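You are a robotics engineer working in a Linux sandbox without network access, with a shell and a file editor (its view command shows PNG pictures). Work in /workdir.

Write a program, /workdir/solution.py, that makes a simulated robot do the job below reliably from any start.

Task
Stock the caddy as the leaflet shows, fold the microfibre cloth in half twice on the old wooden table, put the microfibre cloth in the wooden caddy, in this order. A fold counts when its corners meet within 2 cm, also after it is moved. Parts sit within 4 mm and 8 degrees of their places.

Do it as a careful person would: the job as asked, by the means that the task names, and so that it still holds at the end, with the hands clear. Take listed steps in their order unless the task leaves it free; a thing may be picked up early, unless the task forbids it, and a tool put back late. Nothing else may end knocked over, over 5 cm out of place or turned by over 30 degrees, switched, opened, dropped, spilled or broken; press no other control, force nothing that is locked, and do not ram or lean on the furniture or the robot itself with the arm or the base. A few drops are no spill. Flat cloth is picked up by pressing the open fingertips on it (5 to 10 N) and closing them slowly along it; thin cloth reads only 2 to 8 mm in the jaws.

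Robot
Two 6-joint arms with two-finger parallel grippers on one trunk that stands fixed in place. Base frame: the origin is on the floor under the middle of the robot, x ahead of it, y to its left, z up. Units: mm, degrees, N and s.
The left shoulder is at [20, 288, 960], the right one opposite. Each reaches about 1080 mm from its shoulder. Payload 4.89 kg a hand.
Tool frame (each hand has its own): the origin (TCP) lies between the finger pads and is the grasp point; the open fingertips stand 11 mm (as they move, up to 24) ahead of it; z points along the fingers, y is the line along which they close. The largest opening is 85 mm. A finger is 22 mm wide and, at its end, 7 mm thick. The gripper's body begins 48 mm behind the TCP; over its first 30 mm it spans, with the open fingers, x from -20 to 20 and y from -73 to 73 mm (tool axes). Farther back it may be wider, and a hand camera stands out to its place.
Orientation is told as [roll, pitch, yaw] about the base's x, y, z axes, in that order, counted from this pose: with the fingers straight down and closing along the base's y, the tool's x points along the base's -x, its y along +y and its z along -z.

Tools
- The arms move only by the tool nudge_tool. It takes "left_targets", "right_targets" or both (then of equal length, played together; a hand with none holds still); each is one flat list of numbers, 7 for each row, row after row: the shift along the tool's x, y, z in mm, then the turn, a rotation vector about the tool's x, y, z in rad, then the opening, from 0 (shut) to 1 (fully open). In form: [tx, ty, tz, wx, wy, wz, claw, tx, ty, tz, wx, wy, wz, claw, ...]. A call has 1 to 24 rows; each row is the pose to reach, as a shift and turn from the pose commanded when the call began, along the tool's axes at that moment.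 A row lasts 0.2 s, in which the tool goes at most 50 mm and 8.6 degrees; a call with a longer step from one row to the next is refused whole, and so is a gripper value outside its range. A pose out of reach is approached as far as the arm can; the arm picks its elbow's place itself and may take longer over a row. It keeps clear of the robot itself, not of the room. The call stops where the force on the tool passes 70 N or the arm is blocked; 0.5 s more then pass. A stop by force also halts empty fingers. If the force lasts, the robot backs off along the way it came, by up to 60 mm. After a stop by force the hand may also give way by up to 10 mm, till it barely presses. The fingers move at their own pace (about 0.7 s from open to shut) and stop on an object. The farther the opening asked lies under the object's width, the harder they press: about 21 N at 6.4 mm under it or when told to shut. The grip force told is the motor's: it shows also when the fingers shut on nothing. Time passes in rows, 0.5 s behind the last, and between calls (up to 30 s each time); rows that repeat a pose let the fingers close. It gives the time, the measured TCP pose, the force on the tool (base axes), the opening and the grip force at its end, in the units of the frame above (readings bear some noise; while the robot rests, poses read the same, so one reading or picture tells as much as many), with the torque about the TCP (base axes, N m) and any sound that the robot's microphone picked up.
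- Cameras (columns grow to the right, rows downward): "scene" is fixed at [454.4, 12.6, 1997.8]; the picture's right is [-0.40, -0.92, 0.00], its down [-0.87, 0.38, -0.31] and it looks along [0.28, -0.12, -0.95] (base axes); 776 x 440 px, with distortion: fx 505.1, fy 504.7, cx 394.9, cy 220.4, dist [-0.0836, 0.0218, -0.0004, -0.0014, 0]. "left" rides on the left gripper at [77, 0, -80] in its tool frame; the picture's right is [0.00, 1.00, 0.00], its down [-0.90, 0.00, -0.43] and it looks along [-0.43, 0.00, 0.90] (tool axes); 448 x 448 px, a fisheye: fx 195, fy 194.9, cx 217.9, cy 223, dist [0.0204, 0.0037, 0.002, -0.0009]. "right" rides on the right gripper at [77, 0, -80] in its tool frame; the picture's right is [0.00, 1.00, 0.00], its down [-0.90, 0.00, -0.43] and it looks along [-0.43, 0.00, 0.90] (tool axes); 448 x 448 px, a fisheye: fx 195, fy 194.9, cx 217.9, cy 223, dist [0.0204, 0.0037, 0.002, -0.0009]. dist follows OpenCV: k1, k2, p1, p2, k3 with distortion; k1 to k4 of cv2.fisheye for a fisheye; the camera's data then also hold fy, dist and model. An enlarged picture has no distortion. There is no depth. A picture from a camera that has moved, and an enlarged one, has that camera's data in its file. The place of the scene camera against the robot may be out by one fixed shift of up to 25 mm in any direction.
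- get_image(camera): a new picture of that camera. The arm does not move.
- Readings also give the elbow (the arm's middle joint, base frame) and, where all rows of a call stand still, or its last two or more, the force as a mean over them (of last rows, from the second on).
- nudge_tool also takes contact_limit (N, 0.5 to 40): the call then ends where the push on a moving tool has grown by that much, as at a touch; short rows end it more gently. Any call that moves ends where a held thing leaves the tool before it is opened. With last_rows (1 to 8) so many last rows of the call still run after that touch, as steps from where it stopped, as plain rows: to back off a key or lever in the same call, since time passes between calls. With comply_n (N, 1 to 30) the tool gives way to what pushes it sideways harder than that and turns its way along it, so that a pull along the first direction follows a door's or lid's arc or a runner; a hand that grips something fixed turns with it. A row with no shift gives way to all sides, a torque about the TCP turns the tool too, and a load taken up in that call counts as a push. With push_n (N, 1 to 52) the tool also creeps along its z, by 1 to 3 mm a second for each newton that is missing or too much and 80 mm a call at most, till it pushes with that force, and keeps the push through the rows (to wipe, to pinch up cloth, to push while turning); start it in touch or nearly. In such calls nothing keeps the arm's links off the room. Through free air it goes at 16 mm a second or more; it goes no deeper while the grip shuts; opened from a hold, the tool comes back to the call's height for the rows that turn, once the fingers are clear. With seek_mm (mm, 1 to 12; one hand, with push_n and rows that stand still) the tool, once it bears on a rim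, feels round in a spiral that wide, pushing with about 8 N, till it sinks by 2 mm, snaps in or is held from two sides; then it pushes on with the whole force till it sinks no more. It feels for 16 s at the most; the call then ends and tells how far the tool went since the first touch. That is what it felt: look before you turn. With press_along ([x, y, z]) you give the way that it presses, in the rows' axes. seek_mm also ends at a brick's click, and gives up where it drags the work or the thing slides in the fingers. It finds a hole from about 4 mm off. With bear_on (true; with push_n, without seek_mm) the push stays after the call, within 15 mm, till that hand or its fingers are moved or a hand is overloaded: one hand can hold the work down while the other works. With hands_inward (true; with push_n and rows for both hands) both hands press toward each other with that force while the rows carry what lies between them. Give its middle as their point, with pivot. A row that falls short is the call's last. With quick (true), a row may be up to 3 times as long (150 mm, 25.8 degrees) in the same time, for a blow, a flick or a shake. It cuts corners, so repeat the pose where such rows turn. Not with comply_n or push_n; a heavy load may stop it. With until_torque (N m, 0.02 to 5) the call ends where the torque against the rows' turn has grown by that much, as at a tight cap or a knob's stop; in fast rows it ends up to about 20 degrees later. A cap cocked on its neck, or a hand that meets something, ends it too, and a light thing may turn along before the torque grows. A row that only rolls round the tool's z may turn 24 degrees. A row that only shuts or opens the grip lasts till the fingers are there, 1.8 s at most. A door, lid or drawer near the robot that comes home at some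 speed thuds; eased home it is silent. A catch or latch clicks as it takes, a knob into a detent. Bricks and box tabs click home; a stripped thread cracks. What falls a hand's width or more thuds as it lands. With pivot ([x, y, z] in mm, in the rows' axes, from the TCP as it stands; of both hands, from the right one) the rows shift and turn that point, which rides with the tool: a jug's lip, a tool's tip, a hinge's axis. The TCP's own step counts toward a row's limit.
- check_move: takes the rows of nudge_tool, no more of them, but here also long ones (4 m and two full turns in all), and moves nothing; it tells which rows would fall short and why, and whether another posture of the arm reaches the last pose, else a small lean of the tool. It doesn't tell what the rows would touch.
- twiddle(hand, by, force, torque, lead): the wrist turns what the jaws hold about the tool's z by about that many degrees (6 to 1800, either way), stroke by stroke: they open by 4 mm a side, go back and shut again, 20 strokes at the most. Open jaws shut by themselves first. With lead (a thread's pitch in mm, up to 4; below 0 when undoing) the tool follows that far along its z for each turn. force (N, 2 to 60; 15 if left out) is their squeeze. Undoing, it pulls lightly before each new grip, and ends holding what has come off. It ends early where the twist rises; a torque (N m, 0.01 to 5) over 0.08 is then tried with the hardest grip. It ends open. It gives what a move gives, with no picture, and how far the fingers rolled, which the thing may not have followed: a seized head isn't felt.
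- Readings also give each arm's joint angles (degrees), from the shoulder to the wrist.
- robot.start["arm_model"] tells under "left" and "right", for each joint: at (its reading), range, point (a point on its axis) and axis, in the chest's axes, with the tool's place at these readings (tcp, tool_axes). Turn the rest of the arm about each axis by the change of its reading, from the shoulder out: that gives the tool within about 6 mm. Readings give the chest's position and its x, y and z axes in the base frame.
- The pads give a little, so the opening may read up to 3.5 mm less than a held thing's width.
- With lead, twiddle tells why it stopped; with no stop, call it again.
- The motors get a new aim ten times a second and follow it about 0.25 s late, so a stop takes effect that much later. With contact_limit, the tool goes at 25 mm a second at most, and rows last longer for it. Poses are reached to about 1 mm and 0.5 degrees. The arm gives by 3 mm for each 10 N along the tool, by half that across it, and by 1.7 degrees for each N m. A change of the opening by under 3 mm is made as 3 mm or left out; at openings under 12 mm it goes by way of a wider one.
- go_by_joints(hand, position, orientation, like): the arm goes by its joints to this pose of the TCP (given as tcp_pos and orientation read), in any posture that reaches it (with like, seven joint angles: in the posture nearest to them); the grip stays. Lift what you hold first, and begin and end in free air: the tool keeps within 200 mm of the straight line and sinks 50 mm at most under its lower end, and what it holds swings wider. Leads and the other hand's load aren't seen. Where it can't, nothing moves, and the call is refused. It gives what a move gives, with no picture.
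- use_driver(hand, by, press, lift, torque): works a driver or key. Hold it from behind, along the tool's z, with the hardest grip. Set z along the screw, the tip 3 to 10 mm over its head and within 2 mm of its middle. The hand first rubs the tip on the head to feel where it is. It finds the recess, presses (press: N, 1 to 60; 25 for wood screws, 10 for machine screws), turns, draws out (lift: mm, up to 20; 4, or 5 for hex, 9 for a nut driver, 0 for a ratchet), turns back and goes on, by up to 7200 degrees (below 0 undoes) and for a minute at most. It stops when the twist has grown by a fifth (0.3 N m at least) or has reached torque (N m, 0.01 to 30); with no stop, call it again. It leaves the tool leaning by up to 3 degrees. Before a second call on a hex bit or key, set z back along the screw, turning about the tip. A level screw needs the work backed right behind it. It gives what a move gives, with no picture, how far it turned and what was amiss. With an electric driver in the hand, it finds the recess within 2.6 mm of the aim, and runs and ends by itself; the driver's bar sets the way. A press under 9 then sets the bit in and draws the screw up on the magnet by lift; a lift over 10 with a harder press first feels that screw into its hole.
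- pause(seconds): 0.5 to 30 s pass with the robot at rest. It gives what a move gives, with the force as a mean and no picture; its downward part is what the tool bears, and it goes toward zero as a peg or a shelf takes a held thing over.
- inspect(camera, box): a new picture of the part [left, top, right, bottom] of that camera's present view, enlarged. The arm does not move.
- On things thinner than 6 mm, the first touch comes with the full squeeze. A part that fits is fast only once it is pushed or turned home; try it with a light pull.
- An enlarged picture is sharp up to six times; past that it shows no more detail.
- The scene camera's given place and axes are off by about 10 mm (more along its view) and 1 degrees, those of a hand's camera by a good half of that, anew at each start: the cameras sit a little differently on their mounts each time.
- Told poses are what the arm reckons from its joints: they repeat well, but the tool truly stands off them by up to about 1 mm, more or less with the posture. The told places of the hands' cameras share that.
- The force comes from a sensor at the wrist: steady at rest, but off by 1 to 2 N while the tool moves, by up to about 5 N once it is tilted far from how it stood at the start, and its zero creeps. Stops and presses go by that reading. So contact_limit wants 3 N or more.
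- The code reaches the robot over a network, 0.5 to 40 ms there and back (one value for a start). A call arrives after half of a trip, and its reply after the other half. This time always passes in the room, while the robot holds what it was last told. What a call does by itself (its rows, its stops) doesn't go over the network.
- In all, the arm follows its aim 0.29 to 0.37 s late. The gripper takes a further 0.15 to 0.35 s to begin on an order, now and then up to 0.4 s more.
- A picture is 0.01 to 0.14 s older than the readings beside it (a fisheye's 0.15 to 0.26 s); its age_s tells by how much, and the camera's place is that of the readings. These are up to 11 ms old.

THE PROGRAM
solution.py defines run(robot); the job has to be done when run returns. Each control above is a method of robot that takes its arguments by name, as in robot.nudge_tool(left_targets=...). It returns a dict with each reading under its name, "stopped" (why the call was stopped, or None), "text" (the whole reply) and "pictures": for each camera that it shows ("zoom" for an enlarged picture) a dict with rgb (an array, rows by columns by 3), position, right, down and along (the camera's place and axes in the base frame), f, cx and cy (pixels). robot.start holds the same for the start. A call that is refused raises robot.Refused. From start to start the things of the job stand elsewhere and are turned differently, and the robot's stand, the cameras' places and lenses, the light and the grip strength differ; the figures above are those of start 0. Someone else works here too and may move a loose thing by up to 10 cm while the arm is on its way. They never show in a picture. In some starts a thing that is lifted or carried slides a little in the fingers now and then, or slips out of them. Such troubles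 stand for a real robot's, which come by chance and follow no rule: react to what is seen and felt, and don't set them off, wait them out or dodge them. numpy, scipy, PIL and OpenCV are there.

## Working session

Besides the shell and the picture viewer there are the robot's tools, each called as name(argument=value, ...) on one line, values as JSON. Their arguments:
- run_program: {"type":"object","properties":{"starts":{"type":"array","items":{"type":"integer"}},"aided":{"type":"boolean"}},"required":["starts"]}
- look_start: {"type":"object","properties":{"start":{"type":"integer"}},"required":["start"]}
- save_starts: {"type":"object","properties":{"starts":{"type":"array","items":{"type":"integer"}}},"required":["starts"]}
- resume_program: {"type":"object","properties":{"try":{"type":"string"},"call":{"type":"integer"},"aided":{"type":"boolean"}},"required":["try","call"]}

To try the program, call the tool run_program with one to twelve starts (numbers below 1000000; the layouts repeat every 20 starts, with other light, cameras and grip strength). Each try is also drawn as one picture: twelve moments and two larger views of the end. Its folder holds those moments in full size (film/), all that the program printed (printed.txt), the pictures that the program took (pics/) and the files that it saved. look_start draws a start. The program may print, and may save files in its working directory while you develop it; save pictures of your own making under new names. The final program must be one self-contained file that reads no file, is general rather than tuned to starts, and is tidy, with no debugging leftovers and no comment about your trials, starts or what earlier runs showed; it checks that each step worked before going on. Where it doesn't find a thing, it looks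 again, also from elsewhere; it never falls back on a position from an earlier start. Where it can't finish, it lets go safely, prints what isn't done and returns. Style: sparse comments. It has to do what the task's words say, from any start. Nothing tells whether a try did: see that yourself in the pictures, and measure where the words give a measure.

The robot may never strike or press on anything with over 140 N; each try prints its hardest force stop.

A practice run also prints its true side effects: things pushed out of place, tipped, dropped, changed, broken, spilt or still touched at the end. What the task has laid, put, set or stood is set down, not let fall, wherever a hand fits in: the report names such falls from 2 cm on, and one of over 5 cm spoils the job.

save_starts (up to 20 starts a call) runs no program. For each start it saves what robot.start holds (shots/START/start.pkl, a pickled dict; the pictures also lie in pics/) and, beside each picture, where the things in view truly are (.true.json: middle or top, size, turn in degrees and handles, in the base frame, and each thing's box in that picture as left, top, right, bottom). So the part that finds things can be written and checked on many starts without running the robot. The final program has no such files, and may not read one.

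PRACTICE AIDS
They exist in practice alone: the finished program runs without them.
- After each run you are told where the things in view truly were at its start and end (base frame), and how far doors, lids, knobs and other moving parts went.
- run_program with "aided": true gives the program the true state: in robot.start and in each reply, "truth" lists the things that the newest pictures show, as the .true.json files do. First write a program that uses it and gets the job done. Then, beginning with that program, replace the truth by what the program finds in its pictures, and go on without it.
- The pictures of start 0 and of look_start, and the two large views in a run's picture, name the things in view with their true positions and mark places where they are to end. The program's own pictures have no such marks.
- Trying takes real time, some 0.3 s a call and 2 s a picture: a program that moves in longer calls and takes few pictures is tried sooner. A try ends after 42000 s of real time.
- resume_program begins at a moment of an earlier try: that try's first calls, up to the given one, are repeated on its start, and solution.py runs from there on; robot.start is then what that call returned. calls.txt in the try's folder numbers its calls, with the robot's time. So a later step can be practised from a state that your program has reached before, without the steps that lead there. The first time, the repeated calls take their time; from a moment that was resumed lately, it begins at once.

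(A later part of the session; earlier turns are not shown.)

```bash
cd /workdir && cat dev/stock.py dev/spy.py dev/e11.py
```

```text
def in_hand(kind, pitch, depth):
    """An item in the tool's frame, gripped at an angle to its axis with the fingertips that far past it."""
    R = tool(0, pitch)
    p = kind.hold[0] * UP - (tips(kind.hold[1]) - depth) * R[:, 2]
    return Thing(kind, -p @ R, UP @ R)


def best_pose(held, thing, gap, points, dislike, least=2.5):
    """The hand's best pose for having the held item where the thing is: score, position and rotation."""
    best = -100.0, None, None
    shut, lowest = held.kind.hold[1], thing.cloud()[:, 2].min()
    points = points[np.argsort(np.linalg.norm(points - thing.middle, axis=1))[:3000]]
    for angle in np.arange(0, 360, 7.5):
        R = thing.frame @ turn(angle) @ held.frame.T
        p = thing.foot - R @ held.foot
        if R[2, 2] > -0.46 or abs(R[2, 1]) > 0.3:
            continue
        if not all(reachable('right', q, R) for q in (p, at(p, ABOVE_ALL + max(underhang(R, shut), p[2] - lowest)))):
            continue
        room, cost = 16.0, dislike(p, R) + 15 * abs(R[2, 1])
        for lift, width in ((0, shut + gap), (0, shut), (25, shut + gap), (55, shut + gap), (90, shut + gap)):
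            if room - cost > best[0]:
                room = min(room, clearance(p + lift * UP, R, width, points))
        if room > least and room - cost > best[0]:
            best = room - cost, p, R
    return best


class Stocker:
    """Puts the items in their holes with the right hand."""

    def __init__(self, bench):
        self.bench, self.body = bench, bench.body
        self.held, self.failed = None, []

    def pose(self):
        return self.body.pos('right'), self.body.rot('right')

    def carried(self):
        return [self.held.moved(*self.pose())] if self.held else []

    def move(self, *stops, **options):
        """Moves through the stops and tells whether it got there; a lost item ends the attempt."""
        stopped = self.body.go(*({'right': stop} for stop in stops), **options)
        if self.held and (self.body.width('right') < 4 or 'left the tool' in (stopped or '')):
            self.held = None
            raise Retry('it slipped from the fingers')
        return not stopped

    def travel(self, p, R, claw=None):
        """Goes toward the place above a pose. A held item goes low and slowly, and only part of a long way at a time."""
        bench, start = self.bench, self.pose()
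        shape = hand_cloud(max(self.body.width('right'), 85 * (claw or 0)))
        points, ground = bench.obstacles(), lambda P: np.full(P.shape[:-1], ABOVE_ALL - LIFT)
        if self.held:
            shape = np.vstack([shape, self.held.cloud()])
            points, ground = np.vstack([points, bench.caddy.cloud()]), bench.caddy.ground
        for margin in (8, 4, 0) if self.held else (24, 12, 8, 4, 0):
            stops = route(start, (p, R), shape, points, ground, margin, bench.edge + 40)
            if stops:
                break
        else:
            raise Retry('no clear way')
        note('travel', margin, len(stops), np.array([s[0] for s in stops[::6] + stops[-1:]]).round().astype(int).tolist())
        if self.held:
            self.move(*stops[:18 if len(stops) > 24 else 24], hold=2, contact_limit=5)
        elif margin < 24:
            self.move(*[(*stop, claw) for stop in stops], step=12, hold=2)
        else:
            self.move(*[(*stop, claw) for stop in stops], hold=2)

    def goals(self, kind):
        """Where an item may be put: in its hole, else stood or laid in the compartment to be gripped anew."""
        caddy = self.bench.caddy
        back = -caddy.frame[:, 0]
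        lying = caddy.point(-55, 0, FLOOR + kind.hold[1] / 2) - back * kind.parts[-1][1] / 2
        return [caddy.seated(kind), Thing(kind, caddy.point(-65, 0, FLOOR)), Thing(kind, lying, back)]

    def plan_placing(self, held, goal, now):
        bench, kind = self.bench, held.kind
        rim = at(goal.foot, RIM) + kind.hole[2] * ring(12)

        def dislike(p, R):
            seen = self.body.view_from(p + (RIM + 7 - FLOOR) * UP, R, kind.hold[1]).sees(rim, bench.things(kind))
            return 8 * (1 - seen.mean()) + 0.02 * way('right', p, now, p, R)[2]

        return best_pose(held, goal, 8, np.vstack([bench.obstacles(kind), bench.caddy.cloud()]), dislike,
                         -1 if self.held else 2.5)

    def plan_grip(self, thing):
        """The best grip of an item: how it will lie in the hand, the hand's pose and which goal it is good for."""
        kind, now = thing.kind, self.pose()[1]
        points = np.vstack([self.bench.obstacles(kind), self.bench.caddy.cloud()])

        def dislike(p, R):
            again = sum(np.linalg.norm(rotvec(R.T @ other)) < 0.6 for other in self.failed)
            return 8 * again + 0.02 * way('right', p, now, p, R)[2]

        if thing.stands:
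            grips = [(pitch, 10, max(0.35 * pitch, -0.2 * pitch)) for pitch in (0, -12, 12, -24, 24, -34, 34)]
        else:
            grips = [(side * pitch, depth, -0.6 * depth) for side in (-1, 1) for depth in (10, 5, 1)
                     for pitch in (30, 38, 45, 52, 60, 75, 90, 105, 120, 135, 150)]
        best = -np.inf, None
        for pitch, depth, cost in grips:
            held = in_hand(kind, pitch, depth)
            score, p, R = best_pose(held, thing, 16, points, dislike)
            for i, goal in enumerate(self.goals(kind)):
                further = np.linalg.norm(goal.middle - thing.middle) > 25 or goal.axis @ thing.axis < 0.9
                if p is not None and further and score - cost - 25 * i + 16 > best[0]:
                    placing, q, _ = self.plan_placing(held, goal, R)
                    if q is not None and score - cost - 25 * i + placing > best[0]:
                        best = score - cost - 25 * i + placing, (held, p, R, i)
        note('plan', best[0], best[1] and (best[1][3], round(np.degrees(np.arccos(min(1, -best[1][2][2, 2]))))))
        if best[1] is None:
            raise Retry('no grip within reach')
        return best[1]

    def search(self, kind, near):
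        """Looks for an item from more and more places."""
        bench, views = self.bench, []
        bench.forget(kind)
        x, y = np.clip(near[:2], [540, -420], [800, 100])
        for eye, yaw in (((x - 50, y, 1090), 0), ((x, y - 110, 1090), 70), ((x, y + 110, 1090), -70), ((560, -400, 1130), 0),
                         ((820, -380, 1120), 0), ((700, 130, 1150), 0), ((690, -150, 1170), 120)):
            views.append(self.body.look_from(eye, tool(yaw)))
            bench.follow_caddy(views[-1])
            if len(views) > 1 and bench.locate(views[-3:], kind, (x, y), 450, 0.38, False):
                return bench.follow_things(views[-1], kind)
        raise Retry('it is nowhere to be seen')

    def sight(self, kind):
        """Looks at an item from close by; tells whether it is where it was thought to be."""
        bench, view, before = self.bench, self.body.look(), self.bench.loose[kind]
        bench.follow_caddy(view)
        seen = any(bench.locate([view], kind, before.middle, span, least, before.stands)
                   for span, least in ((15, 0.22), (130, 0.33)))
        if not seen or kind in bench.filled:
            raise Retry('it is not where it was')
        bench.follow_things(view, kind)
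        return np.linalg.norm(bench.loose[kind].middle - before.middle) < 8

    def pick(self, kind):
        """Grips an item; returns which goal it is to go to."""
        bench, body = self.bench, self.body
        claw = (kind.hold[1] + 16) / 85
        for turn_ in range(5):
            held, p, R, goal = self.plan_grip(bench.loose[kind])
            if not turn_ or max(way('right', *self.pose(), at(p, body.pos('right')[2]), R)[1:]) > 12:
                self.travel(p, R, claw)
                self.sight(kind)
                continue
            over = bench.loose[kind].cloud()[:, 2].max() + 8 + tips(85 * claw)
            if self.move((at(p, body.pos('right')[2]), R), hold=1) and self.move((at(p, over),), contact_limit=4) and self.sight(kind):
                p = p + at(bench.loose[kind].middle - held.moved(p, R).middle, 0)
                break
        else:
            raise Retry('it does not keep still')
        if not (self.move((at(p, over),), hold=1) and self.move((p,), contact_limit=4)) and body.pos('right')[2] > p[2] + 4:
            raise Retry('the fingers met something')
        body.still({'right': [0] * 4})
        note('grip', body.width('right'), body.read['right_finger_force'], body.read['right_contact_force'])
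        if abs(body.width('right') - kind.hold[1] + 2) > 6:
            raise Retry('the grip missed')
        thing = bench.loose.pop(kind)
        p, R = self.pose()
        seen = thing.moved(-p @ R, R.T)
        self.held = Thing(kind, seen.foot * [1, 0, 1], seen.axis * [1, 0, 1])
        return goal

    def aim(self, goal):
        """Looks at the caddy and at the held item; returns the hand's pose that brings the item to its goal."""
        bench, kind = self.bench, self.held.kind
        view = self.body.look()
        found = bench.follow_caddy(view, self.carried())
        bench.follow_things(view, held=self.carried())
        thing = self.carried()[0]
        if not self.bench.caddy.ground(thing.foot) == RIM > thing.foot[2] - 12:
            held, rating = held_thing(self.body.look(np.vstack([thing.cloud(), thing.foot - 45 * thing.axis])), self.held, [bench.caddy, *bench.things()])
            note('held', rating, held.foot - self.held.foot, np.degrees(held.axis - self.held.axis), thing=held.moved(*self.pose()))
            self.held = held if rating > 0.35 else self.held
        return found, *self.plan_placing(self.held, self.goals(kind)[goal], self.pose()[1])[1:]

    def place(self, goal):
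        """Brings the held item to its goal and lets go of it there."""
        bench, body, kind = self.bench, self.body, self.held.kind
        found, (_, p, R) = False, self.plan_placing(self.held, self.goals(kind)[goal], self.pose()[1])
        for _ in range(18):
            here = self.pose()[0]
            if p is None:
                goal = min(goal + 1, 2)
            elif max(way('right', *self.pose(), at(p, here[2]), R)[1:]) > 9:
                self.travel(p, R)
            elif not found:
                self.move((at(here, min(here[2] + 30, p[2] + 130)),), step=10, hold=2)
            elif self.lower(p, R, goal == 0):
                break
            found, p, R = self.aim(goal)
        else:
            raise Failed(f'the {kind.name} would not go in')
        thing, self.held = self.carried()[0], None
        body.still({'right': [(kind.hold[1] + 8) / 85] * 5})
        self.rise()
        view = body.look()
        bench.follow_caddy(view, [thing])
        bench.locate([view], kind, thing.middle, 15, 0.22, thing.stands)

    def lower(self, p, R, hole):
        """Lowers the held item till it touches; tells whether it is down."""
        body = self.body
        self.move((at(p, body.pos('right')[2]), R), hold=2)
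        self.move((p - 6 * UP,), contact_limit=4)
        note('lower', body.pos('right')[2] - p[2], body.read['right_contact_force'])
        if hole and 8 < body.pos('right')[2] - p[2] < 34:
            body.still({'right': [0, 0]}, push_n=8, seek_mm=5, press_along=(-UP @ R).tolist())
            note('seek', body.pos('right') - p, body.read['right_contact_force'])
        if body.pos('right')[2] < p[2] + 17:
            return True
        self.move((body.pos('right') + 25 * UP,), step=10, hold=2)
        return False

    def rise(self):
        p, R = self.pose()
        self.move((at(p, max(p[2], ABOVE_ALL + underhang(R, 0))),), step=25)

    def stock(self, kind):
        bench, trouble, self.failed = self.bench, None, []
        near = bench.caddy.top + [0, -200, 0]
        for _ in range(8):
            try:
                if kind not in bench.loose and kind not in bench.filled:
                    self.search(kind, near)
                if kind in bench.filled:
                    return
                self.place(self.pick(kind))
            except Retry as error:
                note('RETRY', kind.name, error)
                trouble, near = error, self.body.pos('right')
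                self.failed.append(self.pose()[1])
                if self.held:
                    raise Failed(f'{kind.name}: {error}')
                self.body.still({'right': [(kind.hold[1] + 16) / 85] * 4})
                self.rise()
                bench.forget(kind)
        raise Failed(f'{kind.name}: {trouble}')

# ---- development only ----
import pickle, time, traceback
np.set_printoptions(precision=1, suppress=True, linewidth=200)
LOG=[]; TT={}; TAG=['']; OUT=[]; CLOCK=[0]; NCALL=[0]
def say(*a):
    OUT.append(f'{NCALL[0]:3d} {CLOCK[0]:5.0f} '+' '.join(f'{x:.2f}' if isinstance(x,(float,np.floating)) else str(x) for x in a))
def true_of(kind):
    return ([t for (n,top),t in TT.items() if not top and n.endswith(kind.name)]+[None])[0]
def note(*a,thing=None,caddy=None):
    a=list(a)
    if thing is not None:
        t=true_of(thing.kind); a+=[thing.middle,'tilt',round(float(np.degrees(np.arccos(np.clip(thing.axis[2],-1,1)))),1)]
        if t: a+=['err',thing.middle-t['centre'],t['tilt']]
    if caddy is not None:
        t=TT.get(('wooden caddy',False)); a+=[caddy]
        if t: a+=['err',caddy[:3]-[*t['centre'][:2],t['yaw']+90]]
    if LOG: LOG[-1].setdefault('notes',[]).append(list(map(str,a[:3]))); LOG[-1]['tag']=LOG[-1]['tag'] or ' '.join(map(str,a[:2]))
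    say(*a)
class Spy:
    def __init__(s, robot):
        s.r=robot; s.start=robot.start; s.Refused=robot.Refused; s.last=dict(robot.start); s.note(robot.start)
    def note(s, r):
        CLOCK[0]=r.get('clock',CLOCK[0])
        for t in r.get('truth') or []:
            k=t['name'],'top' in t; old=TT.get(k); TT[k]=t
            if old and 'centre' in t and old['centre'][2]<812 and t['centre'][2]<812 and np.linalg.norm(np.subtract(old['centre'],t['centre']))>4: say('   TRUTH moved',t['name'],old['centre'],t['centre'],t.get('tilt'))
        if 'clock' in r and 'right_tcp_pos' in r: s.last=r
        if r.get('stopped') and 'as much as was asked' not in r['stopped']: say('   STOP', r['stopped'][:110], r.get('right_tcp_pos'))
        for k in r:
            if 'heard' in k or 'reach' in k: say('   ', k, r[k])
    def __getattr__(s, name):
        def call(**kw):
            r=getattr(s.r,name)(**kw); NCALL[0]+=1; s.note(r)
            if name in('get_image','inspect'):
                L=s.last; o=L['right_orientation']
                LOG.append(dict(tag=TAG[0],t=L['clock'],n=NCALL[0],pic=next(iter(r['pictures'].values())),p=np.array(L['right_tcp_pos']),R=tool(o[2],o[1],o[0]),w=L['right_gripper_width'],truth=r.get('truth'),left=(L['left_tcp_pos'],L['left_orientation'])))
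            return r
        return call
def dump(**kw):
    TT.update(kw); pickle.dump((LOG,TT),open('log.pkl','wb')); open('notes.txt','w').write('\n'.join(OUT)+'\n')
def run(robot):
    robot=Spy(robot); body=Body(robot); bench=Bench(body); t0=time.process_time()
    try:
        body.go({'left':((420,520,1080),tool(),1)})
        bench.survey(); st=Stocker(bench)
        for kind in KINDS:
            say('=====',kind.name); st.stock(kind)
        body.look_from(at(bench.caddy.top,1100),tool())
    except Exception: say(traceback.format_exc()); print(traceback.format_exc()[-300:])
    print('cpu',time.process_time()-t0)
    dump(fix=body.fix,pose=bench.caddy.pose)
```

```bash
cd /workdir && cat dev/scene.py dev/see.py
```

```text
class Caddy:
    def __init__(self, pose):
        self.pose = np.array(pose, float)
        self.top, self.frame = caddy_frame(self.pose)

    def point(self, x, y, z):
        return at(self.top + self.frame @ [x, y, 0], z)

    def seated(self, kind):
        return Thing(kind, self.point(*kind.hole[:2], FLOOR))

    def ground(self, P):
        """The height of the wood under the points, with the holes taken as closed."""
        x, y = np.moveaxis((P - self.top) @ self.frame, -1, 0)[:2]
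        within = (x > -154) & (x < 45) & (np.abs(y) < 97)
        return np.where(within, FLOOR, np.where((np.abs(x) < 160) & (np.abs(y) < 103), RIM, TABLE))

    def blocks(self, eye, P, grow=0.0):
        hit = np.zeros(P.shape[:-1], bool)
        for z in (RIM - 1, RIM - 9, RIM - 17):
            t = (eye[2] - z) / np.maximum(eye[2] - P[..., 2:], 1)
            hit |= (P[..., 2] < z - grow) & (self.ground(eye + t * (P - eye)) > z)
        return hit

    def cloud(self):
        P = caddy_edges(())[0]
        P = np.vstack([P, P - 13 * UP, grid(np.arange(50, 160, 9), np.arange(-99, 100, 9), [0]).reshape(-1, 3)])
        return at(self.top, RIM) + P @ self.frame.T


def page(across, up):
    """Points of the leaflet's front page, from the middle of its footprint."""
    across, up = np.broadcast_arrays(np.asarray(across, float), np.asarray(up, float))
    return np.stack([96 * up - 88, 210 * across, 265 * up], -1).reshape(-1, 3)


def find_leaflet(views, near):
    """The middle and the turn of the leaflet that stands behind the caddy, and a rating."""
    t = np.linspace(0, 1, 9)
    inner = np.vstack([page(1.9 * t - 0.95, 0.03), page(-0.965, 0.8 * t), page(0.965, 0.8 * t)])
    outer = np.vstack([page(1.9 * t - 0.95, 0.0) - [14, 0, 0], page(-1.07, 0.8 * t), page(1.07, 0.8 * t)])
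    feet = near + grid(np.arange(220, 560, 8), np.arange(-160, 480, 8), [0]).reshape(-1, 3)
    best = -1.0, None, None
    for yaw in range(-27, 28, 3):
        total, count = np.zeros((2, len(feet)))
        for view in views:
            A, B = (feet[:, None] + P @ turn(yaw).T for P in (inner, outer))
            seen = view.sees(A[:, 1::3]).repeat(3, 1)
            a, b = (view.flat(view.tint('pale'), P) for P in (A, B))
            total += (seen * view.shows('white', A) * np.tanh((a - b) / 0.08)).sum(1)
            count += seen.sum(1)
        rating = total / (count + 15)
        if rating.max() > best[0]:
            best = rating.max(), feet[rating.argmax()], yaw
    return best[1], best[2], best[0]


def leaflet_cloud(foot, yaw):
    front = page(*np.meshgrid(np.linspace(-1.02, 1.02, 36), np.linspace(0, 1, 24))) - [5, 0, 0]
    return foot + np.vstack([front, front[np.abs(front[:, 1]) > 205] * [-1, 1, 1]]) @ turn(yaw).T


def find_edge(views, caddy):
    """The x of the table's near edge, and a rating."""
    xs = np.arange(caddy.top[0] - 420, caddy.top[0] - 140)
    G = grid(xs, caddy.top[1] + np.arange(-160, 480, 8), [TABLE])[:, :, 0]
    total, count = np.zeros((2, len(xs)))
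    for view in views:
        seen = view.sees(G, [caddy])
        near, far = (sum(view.flat(view.tone[..., 0], G + [s * d, 0, 0]) for d in (2, 5, 9)) / 3 for s in (-1, 1))
        total += (seen * np.tanh((far - near) / 2)).sum(1)
        count += seen.sum(1)
    rating = gaussian_filter1d(total / (count + 20), 2)
    return float(xs[rating.argmax()]), rating.max()


def find_cloth(view, near, height, things=()):
    """The cloth's outline on a level plane, and the share of it that is in plain view."""
    steps = np.arange(-420, 421, 1.0)
    G = grid(near[0] + steps, near[1] + steps, [height])[:, :, 0]
    blue = view.flat(view.tone[..., 2] - view.tone[..., 0], G)
    seen = cv2.resize(view.sees(G[::4, ::4], things).astype('u1'), blue.shape, interpolation=cv2.INTER_NEAREST)
    sure = (view.flat(view.tint('blue'), G) > 0.7) & (seen > 0)
    if sure.sum() < 3000:
        return None, 0.0
    mask = (blue > 0.3 * np.median(blue[sure]) - 0.3) & (view.flat(cv2.dilate(view.tint('blue'), np.ones((5, 5))), G) > 0.8)
    mask = cv2.morphologyEx(mask.astype('u1') * seen, cv2.MORPH_OPEN, np.ones((5, 5), 'u1'))
    contour = max(cv2.findContours(mask, cv2.RETR_EXTERNAL, cv2.CHAIN_APPROX_NONE)[0], key=cv2.contourArea)
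    j, i = contour[:, 0].T
    return G[i, j], cv2.erode(seen, np.ones((9, 9), 'u1'), borderValue=0)[i, j].mean()


class Patch:
    """A four-cornered piece of cloth. corners: near left, near right, far right, far left."""

    def __init__(self, outline):
        points = outline[:, :2].astype('f4')
        yaw = (cv2.minAreaRect(points)[2] + 45) % 90 - 45
        ways = np.array([[-1, 1, 0], [-1, -1, 0], [1, -1, 0], [1, 1, 0]]) @ turn(yaw).T
        reach = outline @ ways.T
        self.corners = nl, nr, fr, fl = np.array([outline[r > r.max() - 2.5].mean(0) for r in reach.T])
        self.outline, self.middle = outline, self.corners.mean(0)
        self.yaw = heading(fr + fl - nr - nl)
        self.frame = turn(self.yaw)
        self.sides = np.linalg.norm(self.corners - np.roll(self.corners, -1, 0), axis=1)
        self.size = np.array([self.sides[1::2].mean(), self.sides[::2].mean()])
        self.area = cv2.contourArea(points)


class View:
    """A picture with its camera. fix: how that camera truly sits (shift, turn), in its own axes."""

    def __init__(self, pic, fix, hand=None):
        self.pic, self.hand = pic, hand
        self.rgb = np.asarray(pic['rgb'])
        self.f = np.array([pic['f'], pic.get('fy', pic['f'])], float)
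        self.c = np.array([pic['cx'], pic['cy']]) - 0.5
        self.fisheye = pic.get('model') == 'fisheye'
        self.told = Rot.from_matrix(np.array([pic[k] for k in ('right', 'down', 'along')], float).T)
        self.tone = np.sqrt(self.rgb.astype('f4'))
        self.tints = None
        self.mount(fix)

    def mount(self, fix):
        self.eye = np.asarray(self.pic['position'], float) + self.told.apply(fix[:3])
        self.axes = (self.told * Rot.from_rotvec(fix[3:])).as_matrix()

    def project(self, P):
        d = (P - self.eye) @ self.axes
        if self.fisheye:
            r = np.maximum(np.hypot(d[..., 0], d[..., 1]), 1e-9)
            a = np.minimum(np.arctan2(r, d[..., 2]), 1.5)
            s = a * np.polyval([*self.pic['dist'][::-1], 1], a * a) / r
        else:
            s = 1 / np.maximum(d[..., 2], 1e-3)
        return d[..., :2] * s[..., None] * self.f + self.c

    def inside(self, uv):
        ok = ((uv > 4) & (uv < np.array(self.rgb.shape[1::-1]) - 5)).all(-1)
        return ok & (np.linalg.norm(uv - self.c, axis=-1) < 212) if self.fisheye else ok

    def sees(self, P, things=()):
        """Which points are in the picture, hidden neither by the hand nor by the things."""
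        ok = self.inside(self.project(P))
        p, R, width = self.hand
        o, d = (self.eye - p) @ R, (P - self.eye) @ R
        d = np.where(np.abs(d) < 1e-6, 1e-6, d)
        for lo, hi in hand_boxes(width)[:-1]:
            a, b = (lo - o) / d, (hi - o) / d
            enter, leave = np.minimum(a, b).max(-1), np.maximum(a, b).min(-1)
            ok &= (enter > leave) | (enter > 1) | (leave < 0)
        for thing in things:
            ok &= ~thing.blocks(self.eye, P, 1.5)
        return ok

    def flat(self, image, P):
        uv = self.project(P).astype('f4')
        return cv2.remap(image, uv[..., 0], uv[..., 1], cv2.INTER_LINEAR, borderMode=cv2.BORDER_REPLICATE)

    def tint(self, colour):
        """How well each pixel fits a colour, from 0 to 1."""
        if self.tints is None:
            h, s, v = cv2.split(cv2.cvtColor(cv2.GaussianBlur(self.rgb.astype('f4') / 255, (0, 0), 0.6),
                                             cv2.COLOR_RGB2HSV))
            h, v = (h + 60) % 360 - 60, v / np.percentile(v, 85)
            self.tints = {name: ramp(h, a, b) * ramp(h, d, c) * ramp(s, *strong) * ramp(v, 0.06, 0.14)
                          for name, (a, b, c, d, strong) in HUES.items()}
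            self.tints.update(white=ramp(s, 0.36, 0.16) * ramp(v, 0.25, 0.55), any=np.ones_like(v),
                              black=ramp(v, 0.5, 0.33) * ramp(s, 0.55, 0.38), pale=1 - s,
                              grey=ramp(v, 0.85, 0.55) * ramp(s, 0.4, 0.24))
        return self.tints[colour]

    def shows(self, colour, P):
        uv = np.round(self.project(P)).astype(int)
        return self.tint(colour)[np.clip(uv[..., 1], 0, len(self.rgb) - 1), np.clip(uv[..., 0], 0, self.rgb.shape[1] - 1)]

    def edges(self, P, T, reach, image=None):
        """The strongest edge within reach (px) of each point, across its tangent: place, normal, strength."""
        uv = self.project(P)
        t = unit(self.project(P + 0.2 * T) - uv)
        n = t[:, ::-1] * [1, -1]
        s = np.arange(-reach - 2.5, reach + 2.6, 0.5)
        cut = 0
        for k in (-1, 0, 1):
            q = ((uv + k * t)[:, None] + n[:, None] * s[:, None]).astype('f4')
            cut = cut + cv2.remap(self.tone if image is None else image, q[..., 0], q[..., 1], cv2.INTER_CUBIC,
                                  borderMode=cv2.BORDER_REPLICATE) / 3
        g = np.linalg.norm(np.atleast_3d(gaussian_filter1d(cut, 1.5, axis=1, order=1)), axis=2)
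        peaks = g * (g >= maximum_filter(g, (1, 3))) * np.exp(-0.5 * (s / reach) ** 2)
        i = np.argmax(peaks[:, 4:-4], 1) + 4
        a, b, c = (g[np.arange(len(i)), i + k] for k in (-1, 0, 1))
        off = s[i] + 0.5 * np.clip(0.5 * (a - c) / np.minimum(a - 2 * b + c, -1e-6), -1, 1)
        return uv + n * off[:, None], n, b * (b >= np.maximum(a, c))

    def contrast(self, P, T, shifts):
        """For each shift of the points, how much of them lies on edges along their tangents, from 0 to 1."""
        step = max(1.0, 1.2 * self.f[0] / np.linalg.norm(P.mean(0) - self.eye))
        n = unit(self.project(P + 0.2 * T) - self.project(P))[:, ::-1] * [step, -step]
        uv = self.project(P + shifts[:, None])
        a, b = (cv2.remap(self.tone, *cv2.split((uv + s * n).astype('f4')), cv2.INTER_LINEAR,
                          borderMode=cv2.BORDER_REPLICATE) for s in (-1, 1))
        change = np.linalg.norm(a - b, axis=2)
        return (change / (change + 1.2)).mean(1)

    def misfit(self, P, found, normals):
        return ((self.project(P) - found) * normals).sum(1)

    def support(self, P, T, mm=0.7):
        """How well an edge bears out each point, from 0 to 1."""
        slack = max(0.8, mm * self.f[0] / np.median(np.linalg.norm(P - self.eye, axis=1)))
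        found, n, strength = self.edges(P, T, 3 * slack)
        return ramp(strength, 0.04, 0.14) * ramp(np.abs(self.misfit(P, found, n)), 1.6 * slack, 0.6 * slack)


def solve(residuals, x, scale=0.7):
    """Least squares that shrugs off outliers."""
    for loss in ('soft_l1', 'cauchy'):
        x = x + least_squares(lambda d: residuals(x + d), np.zeros(len(x)), loss=loss, f_scale=scale,
                              x_scale='jac', max_nfev=25).x
    return x


def track(view, pose, outline, place, reaches, prior=None):
    """Fits pose to the picture's edges. outline(pose) gives model points and tangents, place their frame."""
    for reach in reaches:
        P, T = outline(pose)
        if len(P) < 12:
            break
        o, R = place(pose)
        scale = view.f[0] / np.median(np.linalg.norm(o + P @ R.T - view.eye, axis=1))
        found, n, strength = view.edges(o + P @ R.T, T @ R.T, max(1.5, reach * scale))
        weight = ramp(strength, 0.03, 0.15)

        def residuals(q):
            o, R = place(q)
            return np.r_[weight * view.misfit(o + P @ R.T, found, n), prior(q) if prior else []]

        pose = solve(residuals, pose, max(0.6, 0.25 * scale))
    return pose


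def caddy_frame(pose):
    return np.array([pose[0], pose[1], pose[3]]), turn(pose[2])


def caddy_edges(filled):
    """Points and tangents of the edges of the caddy's top."""
    P, T = [], []
    for kind in KINDS:
        if kind not in filled:
            x, y, r = kind.hole
            P.append([x, y, 0] + r * ring(40))
            T.append(np.cross(UP, ring(40)))
    for x0, x1, y in ((-160, 160, 103), (-154, 45, 97)):
        corners = np.array([[x0, -y, 0], [x1, -y, 0], [x1, y, 0], [x0, y, 0]], float)
        for a, b in zip(corners, np.roll(corners, -1, 0)):
            P.append(np.linspace(a, b, int(np.linalg.norm(b - a) / 5))[1:-1])
            T.append(np.tile(unit(b - a), (len(P[-1]), 1)))
    return np.vstack(P), np.vstack(T)


def caddy_guesses(view, near, span, filled, things, height):
    """The likeliest poses (x, y, yaw, height) of the caddy within span of a point."""
    cell, pad = 2.0, 100
    steps = np.arange(-int(span / cell) - pad, int(span / cell) + pad + 1) * cell
    G = grid(near[0] + steps, near[1] + steps, [height])[:, :, 0]
    seen = view.sees(G, things).astype('f4')
    flat = cv2.GaussianBlur(view.flat(view.tone, G), (0, 0), 0.7)
    gx, gy = np.gradient(flat, axis=(0, 1))
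    energy = (gx * gx + gy * gy).sum(2) + 0.05
    fields = [cv2.GaussianBlur(f / energy * seen, (0, 0), 0.7) for f in ((gx * gx - gy * gy).sum(2), 2 * (gx * gy).sum(2))]
    P, T = caddy_edges(filled)
    guesses = []
    for yaw in np.arange(-42, 42.1, 1.5):
        i, j = np.round((P @ turn(yaw).T)[:, :2] / cell + pad).astype(int).T
        t = T @ turn(yaw).T
        masks = np.zeros((3, 2 * pad + 1, 2 * pad + 1), 'f4')
        masks[:, i, j] = t[:, 1] ** 2 - t[:, 0] ** 2, -2 * t[:, 0] * t[:, 1], np.ones(len(t))
        a, b, count = (cv2.matchTemplate(f, m, cv2.TM_CCORR) for f, m in zip(fields + [seen], masks))
        score = (a + b) / np.maximum(count, 0.45 * len(P))
        for _ in range(2):
            i, j = np.unravel_index(score.argmax(), score.shape)
            guesses.append((score[i, j], np.r_[G[i + pad, j + pad, :2], yaw, height]))
            score[max(i - 2, 0):i + 3, max(j - 2, 0):j + 3] = 0
    return [pose for _, pose in sorted(guesses, key=lambda g: -g[0])[:4]]


def fit_caddy(view, pose, filled, things, loose=False):
    """Refines a pose of the caddy (its height too, if loose) and rates it from 0 to 1."""
    P, T = caddy_edges(filled)

    def outline(q):
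        o, R = caddy_frame(q)
        ok = view.sees(o + P @ R.T, things)
        return P[ok], T[ok]

    height = pose[3]
    pose = track(view, pose, outline, lambda q: caddy_frame(q if loose else [*q[:3], height]),
                 (5, 4, 3, 2, 1.5) if loose else (2.5, 2, 1.2), lambda q: [0.01 * (q[3] - height)])
    (p, t), (o, R) = outline(pose), caddy_frame(pose)
    if len(p) < 40:
        return pose, 0.0
    return pose, view.support(o + p @ R.T, t @ R.T, 1.2 if loose else 0.7).sum() / max(len(p), 0.3 * len(P))


def find_caddy(view, near, span, filled=(), things=(), height=RIM, loose=False):
    guesses = caddy_guesses(view, near, span, filled, things, height)
    return max((fit_caddy(view, g, filled, things, loose) for g in guesses), key=lambda fit: fit[1])


def calibrate(views, poses):
    """The camera's true mounting and the caddy's pose from several views of it, with the share of edges that agree."""
    P, T = caddy_edges(())
    poses = list(poses)
    x = np.r_[np.zeros(6), np.mean(poses, 0)]
    for reach in (4, 2.5):
        marks = []
        for view, pose in zip(views, poses):
            o, R = caddy_frame(pose)
            ok = view.sees(o + P @ R.T)
            found, n, strength = view.edges(o + P[ok] @ R.T, T[ok] @ R.T, reach)
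            marks.append((P[ok][strength > 0.08], found[strength > 0.08], n[strength > 0.08]))

        def residuals(x):
            o, R = caddy_frame(x[6:])
            for view in views:
                view.mount(x[:6] * MOUNT)
            return np.concatenate([v.misfit(o + p @ R.T, found, n) for v, (p, found, n) in zip(views, marks)])

        x = solve(residuals, x)
        agree = np.split(np.abs(residuals(x)) < 1.5, np.cumsum([len(m[0]) for m in marks])[:-1])
        poses = [x[6:]] * len(views)
    return x[:6] * MOUNT, x[6:], min(a.mean() for a in agree)


MOUNT = np.array([1, 1, 1, 0.003, 0.003, 0.003])
```

```bash
cd /workdir && cat dev/cl.py dev/e7.py; cat runs/019_start24/notes.txt | cut -c1-170 | grep -v " caddy " | head -120
```

```text
def carry(b, grips, path, step=15):
    """grips: hand -> (offset, R) in the frame (x,y,z,yaw) that follows path."""
    pts=[]
    for a,c in zip(path[:-1],path[1:]):
        a=np.array(a,float); c=np.array(c,float)
        n=max(1,int(np.ceil(max(np.linalg.norm((c-a)[:3])/step,abs(c[3]-a[3])/4))))
        pts+=[a+(c-a)*t for t in np.arange(1,n+1)/n]
    b.play({h:[(q[:3]+turn(UP,q[3])@o, turn(UP,q[3])@R, 0) for q in pts] for h,(o,R) in grips.items()})
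def spots(grips,M,yaw): return {h:(M+turn(UP,yaw)@o, turn(UP,yaw)@R) for h,(o,R) in grips.items()}
def held(b,grips,M,yaw):
    z=np.mean([b.pos(h)[2] for h in grips]); return (M[0],M[1],z,yaw)
def truth(b):
    r=b.robot.get_image(camera='left'); return cloth(r)
def fold1(b,edge,y0,d1=5.5):
    nl,nr,fr,fl = sortc(thing(b.robot.start, 'microfibre cloth')['own_corners'])
    N=(nl+nr)/2; F=(fl+fr)/2; u=unit(Z(F-N,0)); v=np.cross(UP,u); yaw=np.degrees(np.arctan2(u[1],u[0]))
    M=Z((N+F)/2-v*d1,0); yaw+=0.5
    G={'left':(np.array([125.,0,0]),tool()),'right':(np.array([-125.,0,0]),tool())}
    S=spots(G,M,yaw)
    b.go({'left':(Z(S['left'][0],1000),S['left'][1],.5)})
    b.go({'right':(Z(S['right'][0],1000),S['right'][1],.5)})
    pinch(b,S)
    X=edge+180
    a=held(b,G,M,yaw)
    carry(b,G,[a,((M[0]+X)/2,(M[1]+y0)/2,930,yaw/2),(X,y0-35,932,0)])
    carry(b,G,[(X,y0-35,932,0),(X,y0+10,915,0),(X,y0+150,782,0),(X,y0+160,782,0)],step=18)
    b.still({h:[0.1,0.2,0.3,0.4,0.4,0.4] for h in HANDS})
    b.go({h:(b.pos(h)+[0,0,150],) for h in HANDS},step=30)
    return cloth(snap(b,(X,y0+80,760),130,'fold1'))
def fold2(b,c,edge,d2=8):
    c=c[np.argsort(c[:,0])]
    N=c[:2].mean(0); F=c[2:].mean(0); u=unit(Z(F-N,0)); v=np.cross(UP,u); yaw=np.degrees(np.arctan2(u[1],u[0]))
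    M=Z((N+F)/2+v*77-u*d2,0)
    G={'left':(np.array([0,60.,0]),tool(-90)),'right':(np.array([0,-60.,0]),tool(90))}
    b.go({'right':(Z(M-v*200-u*100,960),tool(yaw+90),.6)})
    b.go({'left':(Z(M+v*100,950),tool(yaw-90),.6),'right':(Z(M-v*100,950),tool(yaw+90),.6)})
    pinch(b,spots(G,M,yaw),op=0.6,z=783)
    X=edge; Y=M[1]
    carry(b,G,[held(b,G,M,yaw),(M[0]-20,Y,940,yaw),(X-55,Y,945,0)],step=20)
    carry(b,G,[(X-55,Y,945,0),(X-55,Y,850,0),(X,Y,805,0),(X+40,Y,797,0)],step=18)
    snap(b,(X+10,Y,760),100,'mid')
    carry(b,G,[(X+40,Y,797,0),(X+170,Y,792,0)])
    b.still({h:[0.1,0.2,0.3,0.4,0.4,0.4] for h in HANDS})
    b.go({h:(b.pos(h)+[0,0,60],) for h in HANDS},step=30)
    return cloth(snap(b,(X+100,Y,760),90,'fold2')), np.array([X+170,Y,0])
def stow(b,P,cad,op=0.6,back=4):
    yaw=0
    M=P-[back,0,0]
    G={'left':(np.array([0,60.,0]),tool(-90)),'right':(np.array([0,-60.,0]),tool(90))}
    pinch(b,spots(G,M,yaw),op=op,z=795)
    snap(b,Z(M-[50,0,0],780),80,'pinched')
    cad=[t for t in b.robot.get_image(camera='right')['truth'] if t['name']=='wooden caddy' and 'top' in t][0]
    cy=cad['yaw']+90; K=Z(cad['top'],0); u=turn(UP,cy)[:,0]
    def at(s,z): return (*(K+u*s)[:2],z,cy)
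    s0=EDGE-55-K[0]
    carry(b,G,[held(b,G,M,yaw),(M[0]-60,M[1],945,yaw)],step=20)
    snap(b,Z(M-[60,0,0],850),110,'up')
    carry(b,G,[(M[0]-60,M[1],945,yaw),(M[0]-80,M[1]-50,975,yaw),at(s0,975)],step=25)
    carry(b,G,[at(s0,975),at(s0,870),at(s0+50,830),at(-60,822)],step=18)
    snap(b,Z(K-u*100,780),110,'mid')
    carry(b,G,[at(-60,822),at(0,802),at(55,798)],step=12)
    snap(b,Z(K,780),100,'laid')
    b.still({h:[0.1,0.2,0.3,0.4,0.4,0.4] for h in HANDS})
    b.go({h:(b.pos(h)+[0,0,120],) for h in HANDS},step=20)
    return cloth(snap(b,Z(K,770),100,'stowed'))
def facts(robot):
    T=robot.start['truth']
    cad=[t for t in T if t['name']=='wooden caddy' and 'top' in t][0]
    edge=[t for t in T if t['name']=='old wooden table'][0]['top'][0]-370
    return cad,edge,max(100,cad['top'][1]+103+70)

def run(robot):
    global EDGE
    b = Body(robot); t0=time.time()
    cad,edge,y0=facts(robot); EDGE=edge
    k=int(cad['top'][0])
    a={694:(.6,4),593:(.6,4),641:(.5,0),600:(.5,0)}[k]; print(a)
    c=fold1(b,edge,y0)
    c,P=fold2(b,c,edge)
    c=stow(b,P,cad,*a)
 14    26 survey [ 2.  -7.4  5.6 -0.1 -1.  -0.8] [ 689.2 -134.1    2.9  778.4] 0.87 0.54 0.80
 14    26 locate screw jar 6 380 0.57 [ 493.9 -326.   780.5] tilt 0.00 err [-1.1  1.   0.5] 0
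 14    26 locate grease tub 6 380 0.86 [ 585.7 -295.1  776. ] tilt 0.00 err [-1.3  0.9  0. ] 0
 14    26 locate cleaner can 6 380 0.76 [ 972.4 -209.8  806. ] tilt 0.00 err [-1.6  0.2  0. ] 0
 14    26 locate oil bottle 6 380 0.60 [ 782.3 -373.7  801. ] tilt 0.00 err [-0.7  0.3  0. ] 0
 14    26 locate torch 6 380 0.69 [ 866.9 -292.4  808.8] tilt 0.00 err [-1.1  0.6 -0.2] 0
 14    26 locate brush 6 380 0.63 [ 703.2 -287.9  803.5] tilt 0.00 err [-1.8  0.1  0.5] 0
 14    26 ===== screw jar
 14    26 plan 25.45 (0, 0)
 14    26 travel 24 16 [[706, -16, 905], [578, -146, 904], [494, -290, 904], [494, -326, 904]]
 16    43 locate screw jar 1 15 0.64 [ 493.6 -326.   780.5] tilt 0.00 err [-1.4  1.   0.5] 0
 16    43 plan 25.99 (0, 0)
 19    49 locate screw jar 1 15 0.68 [ 493.8 -325.9  780.5] tilt 0.00 err [-1.2  1.1  0.5] 0
 22    54 grip 55.20 38.20 [0.4, -0.4, -0.3]
 22    54 travel 8 47 [[494, -326, 823], [510, -278, 823], [546, -230, 853], [594, -186, 829], [642, -186, 829], [690, -186, 829], [738, -186, 853], [786, -186, 853], [81
 23    64    TRUTH moved orange screw jar [495.0, -326.0, 781.0] [587.0, -190.0, 806.0] 0
 25    64 held 0.85 [-0.3  0.6  0.5] [0.1 0.2 0. ] [ 585.6 -188.7  805.9] tilt 0.20 err [-1.4  1.3 -0.1] 0
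 25    64 travel 8 30 [[586, -190, 829], [634, -182, 829], [682, -182, 829], [730, -182, 853], [774, -186, 853], [812, -187, 853]]
 28    73 held 0.87 [-0.2 -0.1  0.3] [0. 0. 0.] [ 722.2 -181.   830. ] tilt 0.20 err [-0.8  1.  -1. ] 0
 28    73 travel 8 13 [[722, -182, 854], [766, -187, 854], [812, -187, 854], [812, -187, 854]]
 31    78 held 0.85 [ 0.3  0.1 -0.7] [0. 0. 0.] [ 812.5 -185.5  831.3] tilt 0.20 err [-0.5  0.5 -0.7] 0
 33    84 lower -0.28 [0.4, -0.5, 0.1]
 36    87 locate screw jar 1 15 0.46 [ 811.  -186.3  786.5] tilt 0.00 err [-2.   0.7  0.5] 0
 36    87 ===== grease tub
 36    87 plan 21.10 (0, 0)
 36    87 travel 24 13 [[811, -187, 908], [706, -295, 908], [586, -295, 908], [586, -295, 908]]
 38    93 locate grease tub 1 15 0.86 [ 585.8 -295.6  776. ] tilt 0.00 err [-1.2  0.4  0. ] 0
 38    93 plan 21.99 (0, 0)
 41   100 locate grease tub 1 15 0.77 [ 585.6 -295.3  776. ] tilt 0.00 err [-1.4  0.7  0. ] 0
 44   105 grip 46.40 39.10 [-0.3, -0.3, -0.2]
 44   105 travel 8 34 [[585, -295, 821], [629, -275, 850], [661, -227, 851], [709, -191, 851], [753, -143, 851], [801, -95, 851], [808, -70, 851]]
 47   114 held 0.87 [-0.9  0.8  0.8] [-0.  0.  0.] [ 700.7 -198.5  823.6] tilt 0.20 err [-0.3  1.5 -1.4] 0
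 47   114 travel 8 18 [[701, -200, 850], [745, -152, 852], [789, -104, 852], [808, -71, 852]]
 50   124 held 0.84 [ 0.3  0.3 -0.2] [0. 0. 0.] [807.7 -69.9 826.6] tilt 0.20 err [-1.3  1.1 -0.4] 0
 52   128 lower -0.83 [0.4, -0.1, 0.6]
 55   132 locate grease tub 1 15 0.41 [806.3 -71.4 806. ] tilt 0.00 err [-3.7 -0.4 24. ] 0
 55   132 plan 6.99 (1, 0)
 55   132 travel 24 2 [[809, -71, 908], [806, -71, 908]]
 57   134 locate grease tub 1 15 0.38 [806.3 -71.5 806. ] tilt 0.00 err [-3.7 -0.5 24. ] 0
 57   134 plan 6.99 (1, 0)
 60   138 locate grease tub 1 15 0.39 [808.1 -71.2 806. ] tilt 0.00 err [-1.9 -0.2 24. ] 0
 63   143 grip 0.00 31.50 [-0.8, -0.3, 1.7]
 63   143 RETRY grease tub the grip missed
 69   152 locate grease tub 2 450 0.81 [807.5 -70.3 782. ] tilt 0.00 err [-2.5  0.7  0. ] 0
 69   152 ===== cleaner can
 69   152 plan 26.52 (0, 24)
 69   152 travel 24 9 [[827, -108, 901], [935, -214, 905], [970, -214, 905]]
 71   157 locate cleaner can 1 15 0.68 [ 972.8 -209.4  806. ] tilt 0.00 err [-1.2  0.6  0. ] 0
 71   157 plan 27.05 (0, 24)
 74   160 locate cleaner can 1 15 0.70 [ 972.6 -209.2  806. ] tilt 0.00 err [-1.4  0.8  0. ] 0
 77   167 grip 38.00 38.50 [0.3, -0.4, 1.9]
 77   167 travel 8 31 [[970, -214, 858], [951, -166, 858], [903, -158, 876], [855, -138, 888], [807, -130, 888], [763, -135, 888], [763, -135, 888]]
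 80   175 held 0.57 [-0.4  1.3  0.6] [-0.1  0.   0. ] [ 863.3 -136.5  855.2] tilt 0.20 err [-1.7  1.5  0.2] 0
 80   175 travel 8 14 [[862, -142, 889], [817, -134, 888], [769, -134, 888], [765, -135, 888]]
 83   182 held 0.60 [ 0.6 -0.4 -0.3] [-1.   0.1  0.4] [ 765.6 -128.6  856.4] tilt 1.10 err [-0.4  2.4  0.4] 0
 85   187 lower -0.00 [0.5, 0.3, 0.6]
 88   190 locate cleaner can 1 15 0.40 [ 766.  -129.9  812. ] tilt 0.00 err [-1.   1.1  0. ] 0
 88   190 ===== oil bottle
 88   190 plan 26.73 (0, 0)
 88   190 travel 24 13 [[765, -136, 914], [777, -254, 913], [782, -374, 913], [782, -374, 913]]
 90   196 locate oil bottle 1 15 0.63 [ 781.9 -372.7  801. ] tilt 0.00 err [-1.1  1.3  0. ] 0
 90   196 plan 27.12 (0, 0)
 93   201 locate oil bottle 1 15 0.60 [ 781.8 -372.6  801. ] tilt 0.00 err [-1.2  1.4  0. ] 0
 96   208 grip 30.00 38.20 [-0.4, 0.0, -0.8]
 96   208 travel 8 24 [[782, -372, 836], [770, -340, 836], [762, -292, 836], [758, -244, 866], [762, -206, 866]]
100   219 held 0.69 [0.6 0.9 2.1] [-2.5  0.   0.1] [ 763.9 -204.3  847.7] tilt 2.60 err [ 0.9  2.7 -2.3] 0
102   224 lower -1.60 [0.5, -0.3, -0.6]
105   228 locate oil bottle 1 15 0.43 [ 760.6 -207.3  831. ] tilt 0.00 err [-2.4 -0.3 24. ] 0
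105   228 plan 3.68 (1, 0)
105   228 travel 24 2 [[761, -208, 924], [761, -207, 924]]
107   231 locate oil bottle 1 15 0.44 [ 760.8 -207.1  831. ] tilt 0.00 err [-2.2 -0.1 24. ] 0
107   231 plan 3.69 (1, 0)
110   235 locate oil bottle 1 15 0.43 [ 761.2 -206.8  831. ] tilt 0.00 err [-1.8  0.2 24. ] 0
110   235 locate brush 1 130 0.31 [ 704.  -286.5  803.5] tilt 0.00 err [-1.   1.5  0.5] 0
113   242 grip 29.60 38.70 [0.2, -0.5, 0.0]
113   242 travel 8 19 [[762, -207, 866], [717, -199, 864], [669, -159, 842], [625, -137, 842], [625, -137, 842]]
114   247    TRUTH moved orange screw jar [813.0, -187.0, 786.0] [759.0, -184.0, 786.0] 0
114   247    TRUTH moved green grease tub [810.0, -71.0, 782.0] [781.0, -70.0, 782.0] 0
114   247    TRUTH moved yellow oil bottle [762.0, -207.0, 807.0] [704.0, -193.0, 807.0] 2
115   247 travel 8 16 [[703, -193, 866], [657, -165, 864], [609, -117, 842], [585, -94, 842]]
116   252    TRUTH moved orange screw jar [759.0, -184.0, 786.0] [718.0, -170.0, 786.0] 0
116   252    TRUTH moved green grease tub [781.0, -70.0, 782.0] [764.0, -64.0, 782.0] 0
118   252 held 0.70 [-0.5  0.6 23.5] [-0.4  0.5  0. ] [ 662.3 -168.4  825.8] tilt 0.90 err [-1.7  0.6 -0.2] 2
118   252 travel 8 17 [[663, -169, 923], [642, -125, 889], [594, -77, 865], [566, -48, 865]]
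121   265 held 0.79 [-2.  -0.4  2.3] [-0.  0. -0.] [568.1 -47.5 824.2] tilt 0.60 err [ 0.1  1.5 -1.8] 2
123   268 lower -1.49 [-0.1, -0.2, -0.8]
126   271 locate oil bottle 1 15 0.64 [565.  -47.8 807. ] tilt 0.00 err [-1.   0.2  0. ] 0
126   271 plan 27.20 (0, 0)
126   271 travel 24 2 [[565, -50, 912], [565, -48, 912]]
128   274 locate oil bottle 1 15 0.65 [564.8 -47.6 807. ] tilt 0.00 err [-1.2  0.4  0. ] 0
128   274 plan 27.21 (0, 0)
131   277 locate oil bottle 1 15 0.66 [565.  -47.6 807. ] tilt 0.00 err [-1.   0.4  0. ] 0
134   284 grip 29.10 39.10 [0.1, 0.1, -0.1]
134   284 travel 8 18 [[565, -48, 841], [613, -96, 841], [653, -144, 865], [662, -168, 865]]
137   293 held 0.74 [0.  0.7 1.9] [-2.5  0.1  0.1] [ 665.6 -165.8  848.1] tilt 2.70 err [ 1.6  1.2 -1.9] 0
139   298 lower -1.43 [-0.5, -0.9, -0.5]
142   301 locate oil bottle 1 15 0.40 [ 663.3 -168.1  807. ] tilt 0.00 err [-0.7 -0.1  0. ] 0
142   301 ===== torch
142   301 plan 31.94 (0, 0)
142   301 travel 24 10 [[660, -169, 912], [792, -256, 911], [867, -292, 911]]
144   305 locate torch 1 15 0.78 [ 866.9 -292.   808.8] tilt 0.00 err [-1.1  1.  -0.2] 0
144   305 plan 31.99 (0, 0)
147   308 locate torch 1 15 0.84 [ 866.9 -292.   808.8] tilt 0.00 err [-1.1  1.  -0.2] 0
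150   314 grip 30.40 39.00 [0.1, 0.3, 0.1]
150   314 travel 8 23 [[868, -292, 882], [819, -244, 882], [787, -200, 882], [771, -152, 912], [755, -120, 912]]
154   326 held 0.75 [ 0.1 -0.1  1.3] [-1.3  0.3  0. ] [ 755.4 -120.8  857.5] tilt 1.40 err [ 0.4  1.2 -1.5] 0
156   330 lower -1.15 [0.3, -0.5, -0.7]
159   333 locate torch 1 15 0.35 [ 756.4 -121.5  814.8] tilt 0.00 err [ 0.4  0.5 -0.2] 0
159   333 ===== brush
159   333 plan 29.37 (0, 0)
159   333 travel 24 9 [[754, -122, 916], [703, -264, 913], [703, -288, 913]]
161   338 locate brush 1 15 0.68 [ 703.2 -287.2  803.5] tilt 0.00 err [-1.8  0.8  0.5] 0
161   338 plan 29.50 (0, 0)
164   341 locate brush 1 15 0.64 [ 703.5 -287.3  803.5] tilt 0.00 err [-1.5  0.7  0.5] 0
167   347 grip 22.00 39.20 [0.0, -0.2, -0.2]
167   347 travel 8 53 [[703, -287, 835], [751, -243, 835], [787, -207, 835], [803, -159, 836], [811, -115, 836], [835, -67, 835], [831, -23, 835], [783, 9, 835], [735, -1
170   357 held 0.72 [-0.3  0.4 -0.6] [ 0. -0.  0.] [ 803.7 -166.   824.4] tilt 0.10 err [-0.3  1.   0.4] 1
170   357 travel 8 36 [[803, -166, 836], [830, -118, 836], [834, -74, 834], [830, -30, 834], [790, 6, 834], [742, -18, 864], [718, -26, 864]]
173   365 held 0.64 [ 0.5 -0.9 -0.3] [-0.2  0.4  0. ] [835.1 -38.6 822.9] tilt 0.70 err [-0.9  0.4  0.9] 1
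173   365 travel 8 19 [[835, -38, 834], [798, 10, 834], [750, -6, 864], [718, -26, 864], [718, -26, 864]]
```

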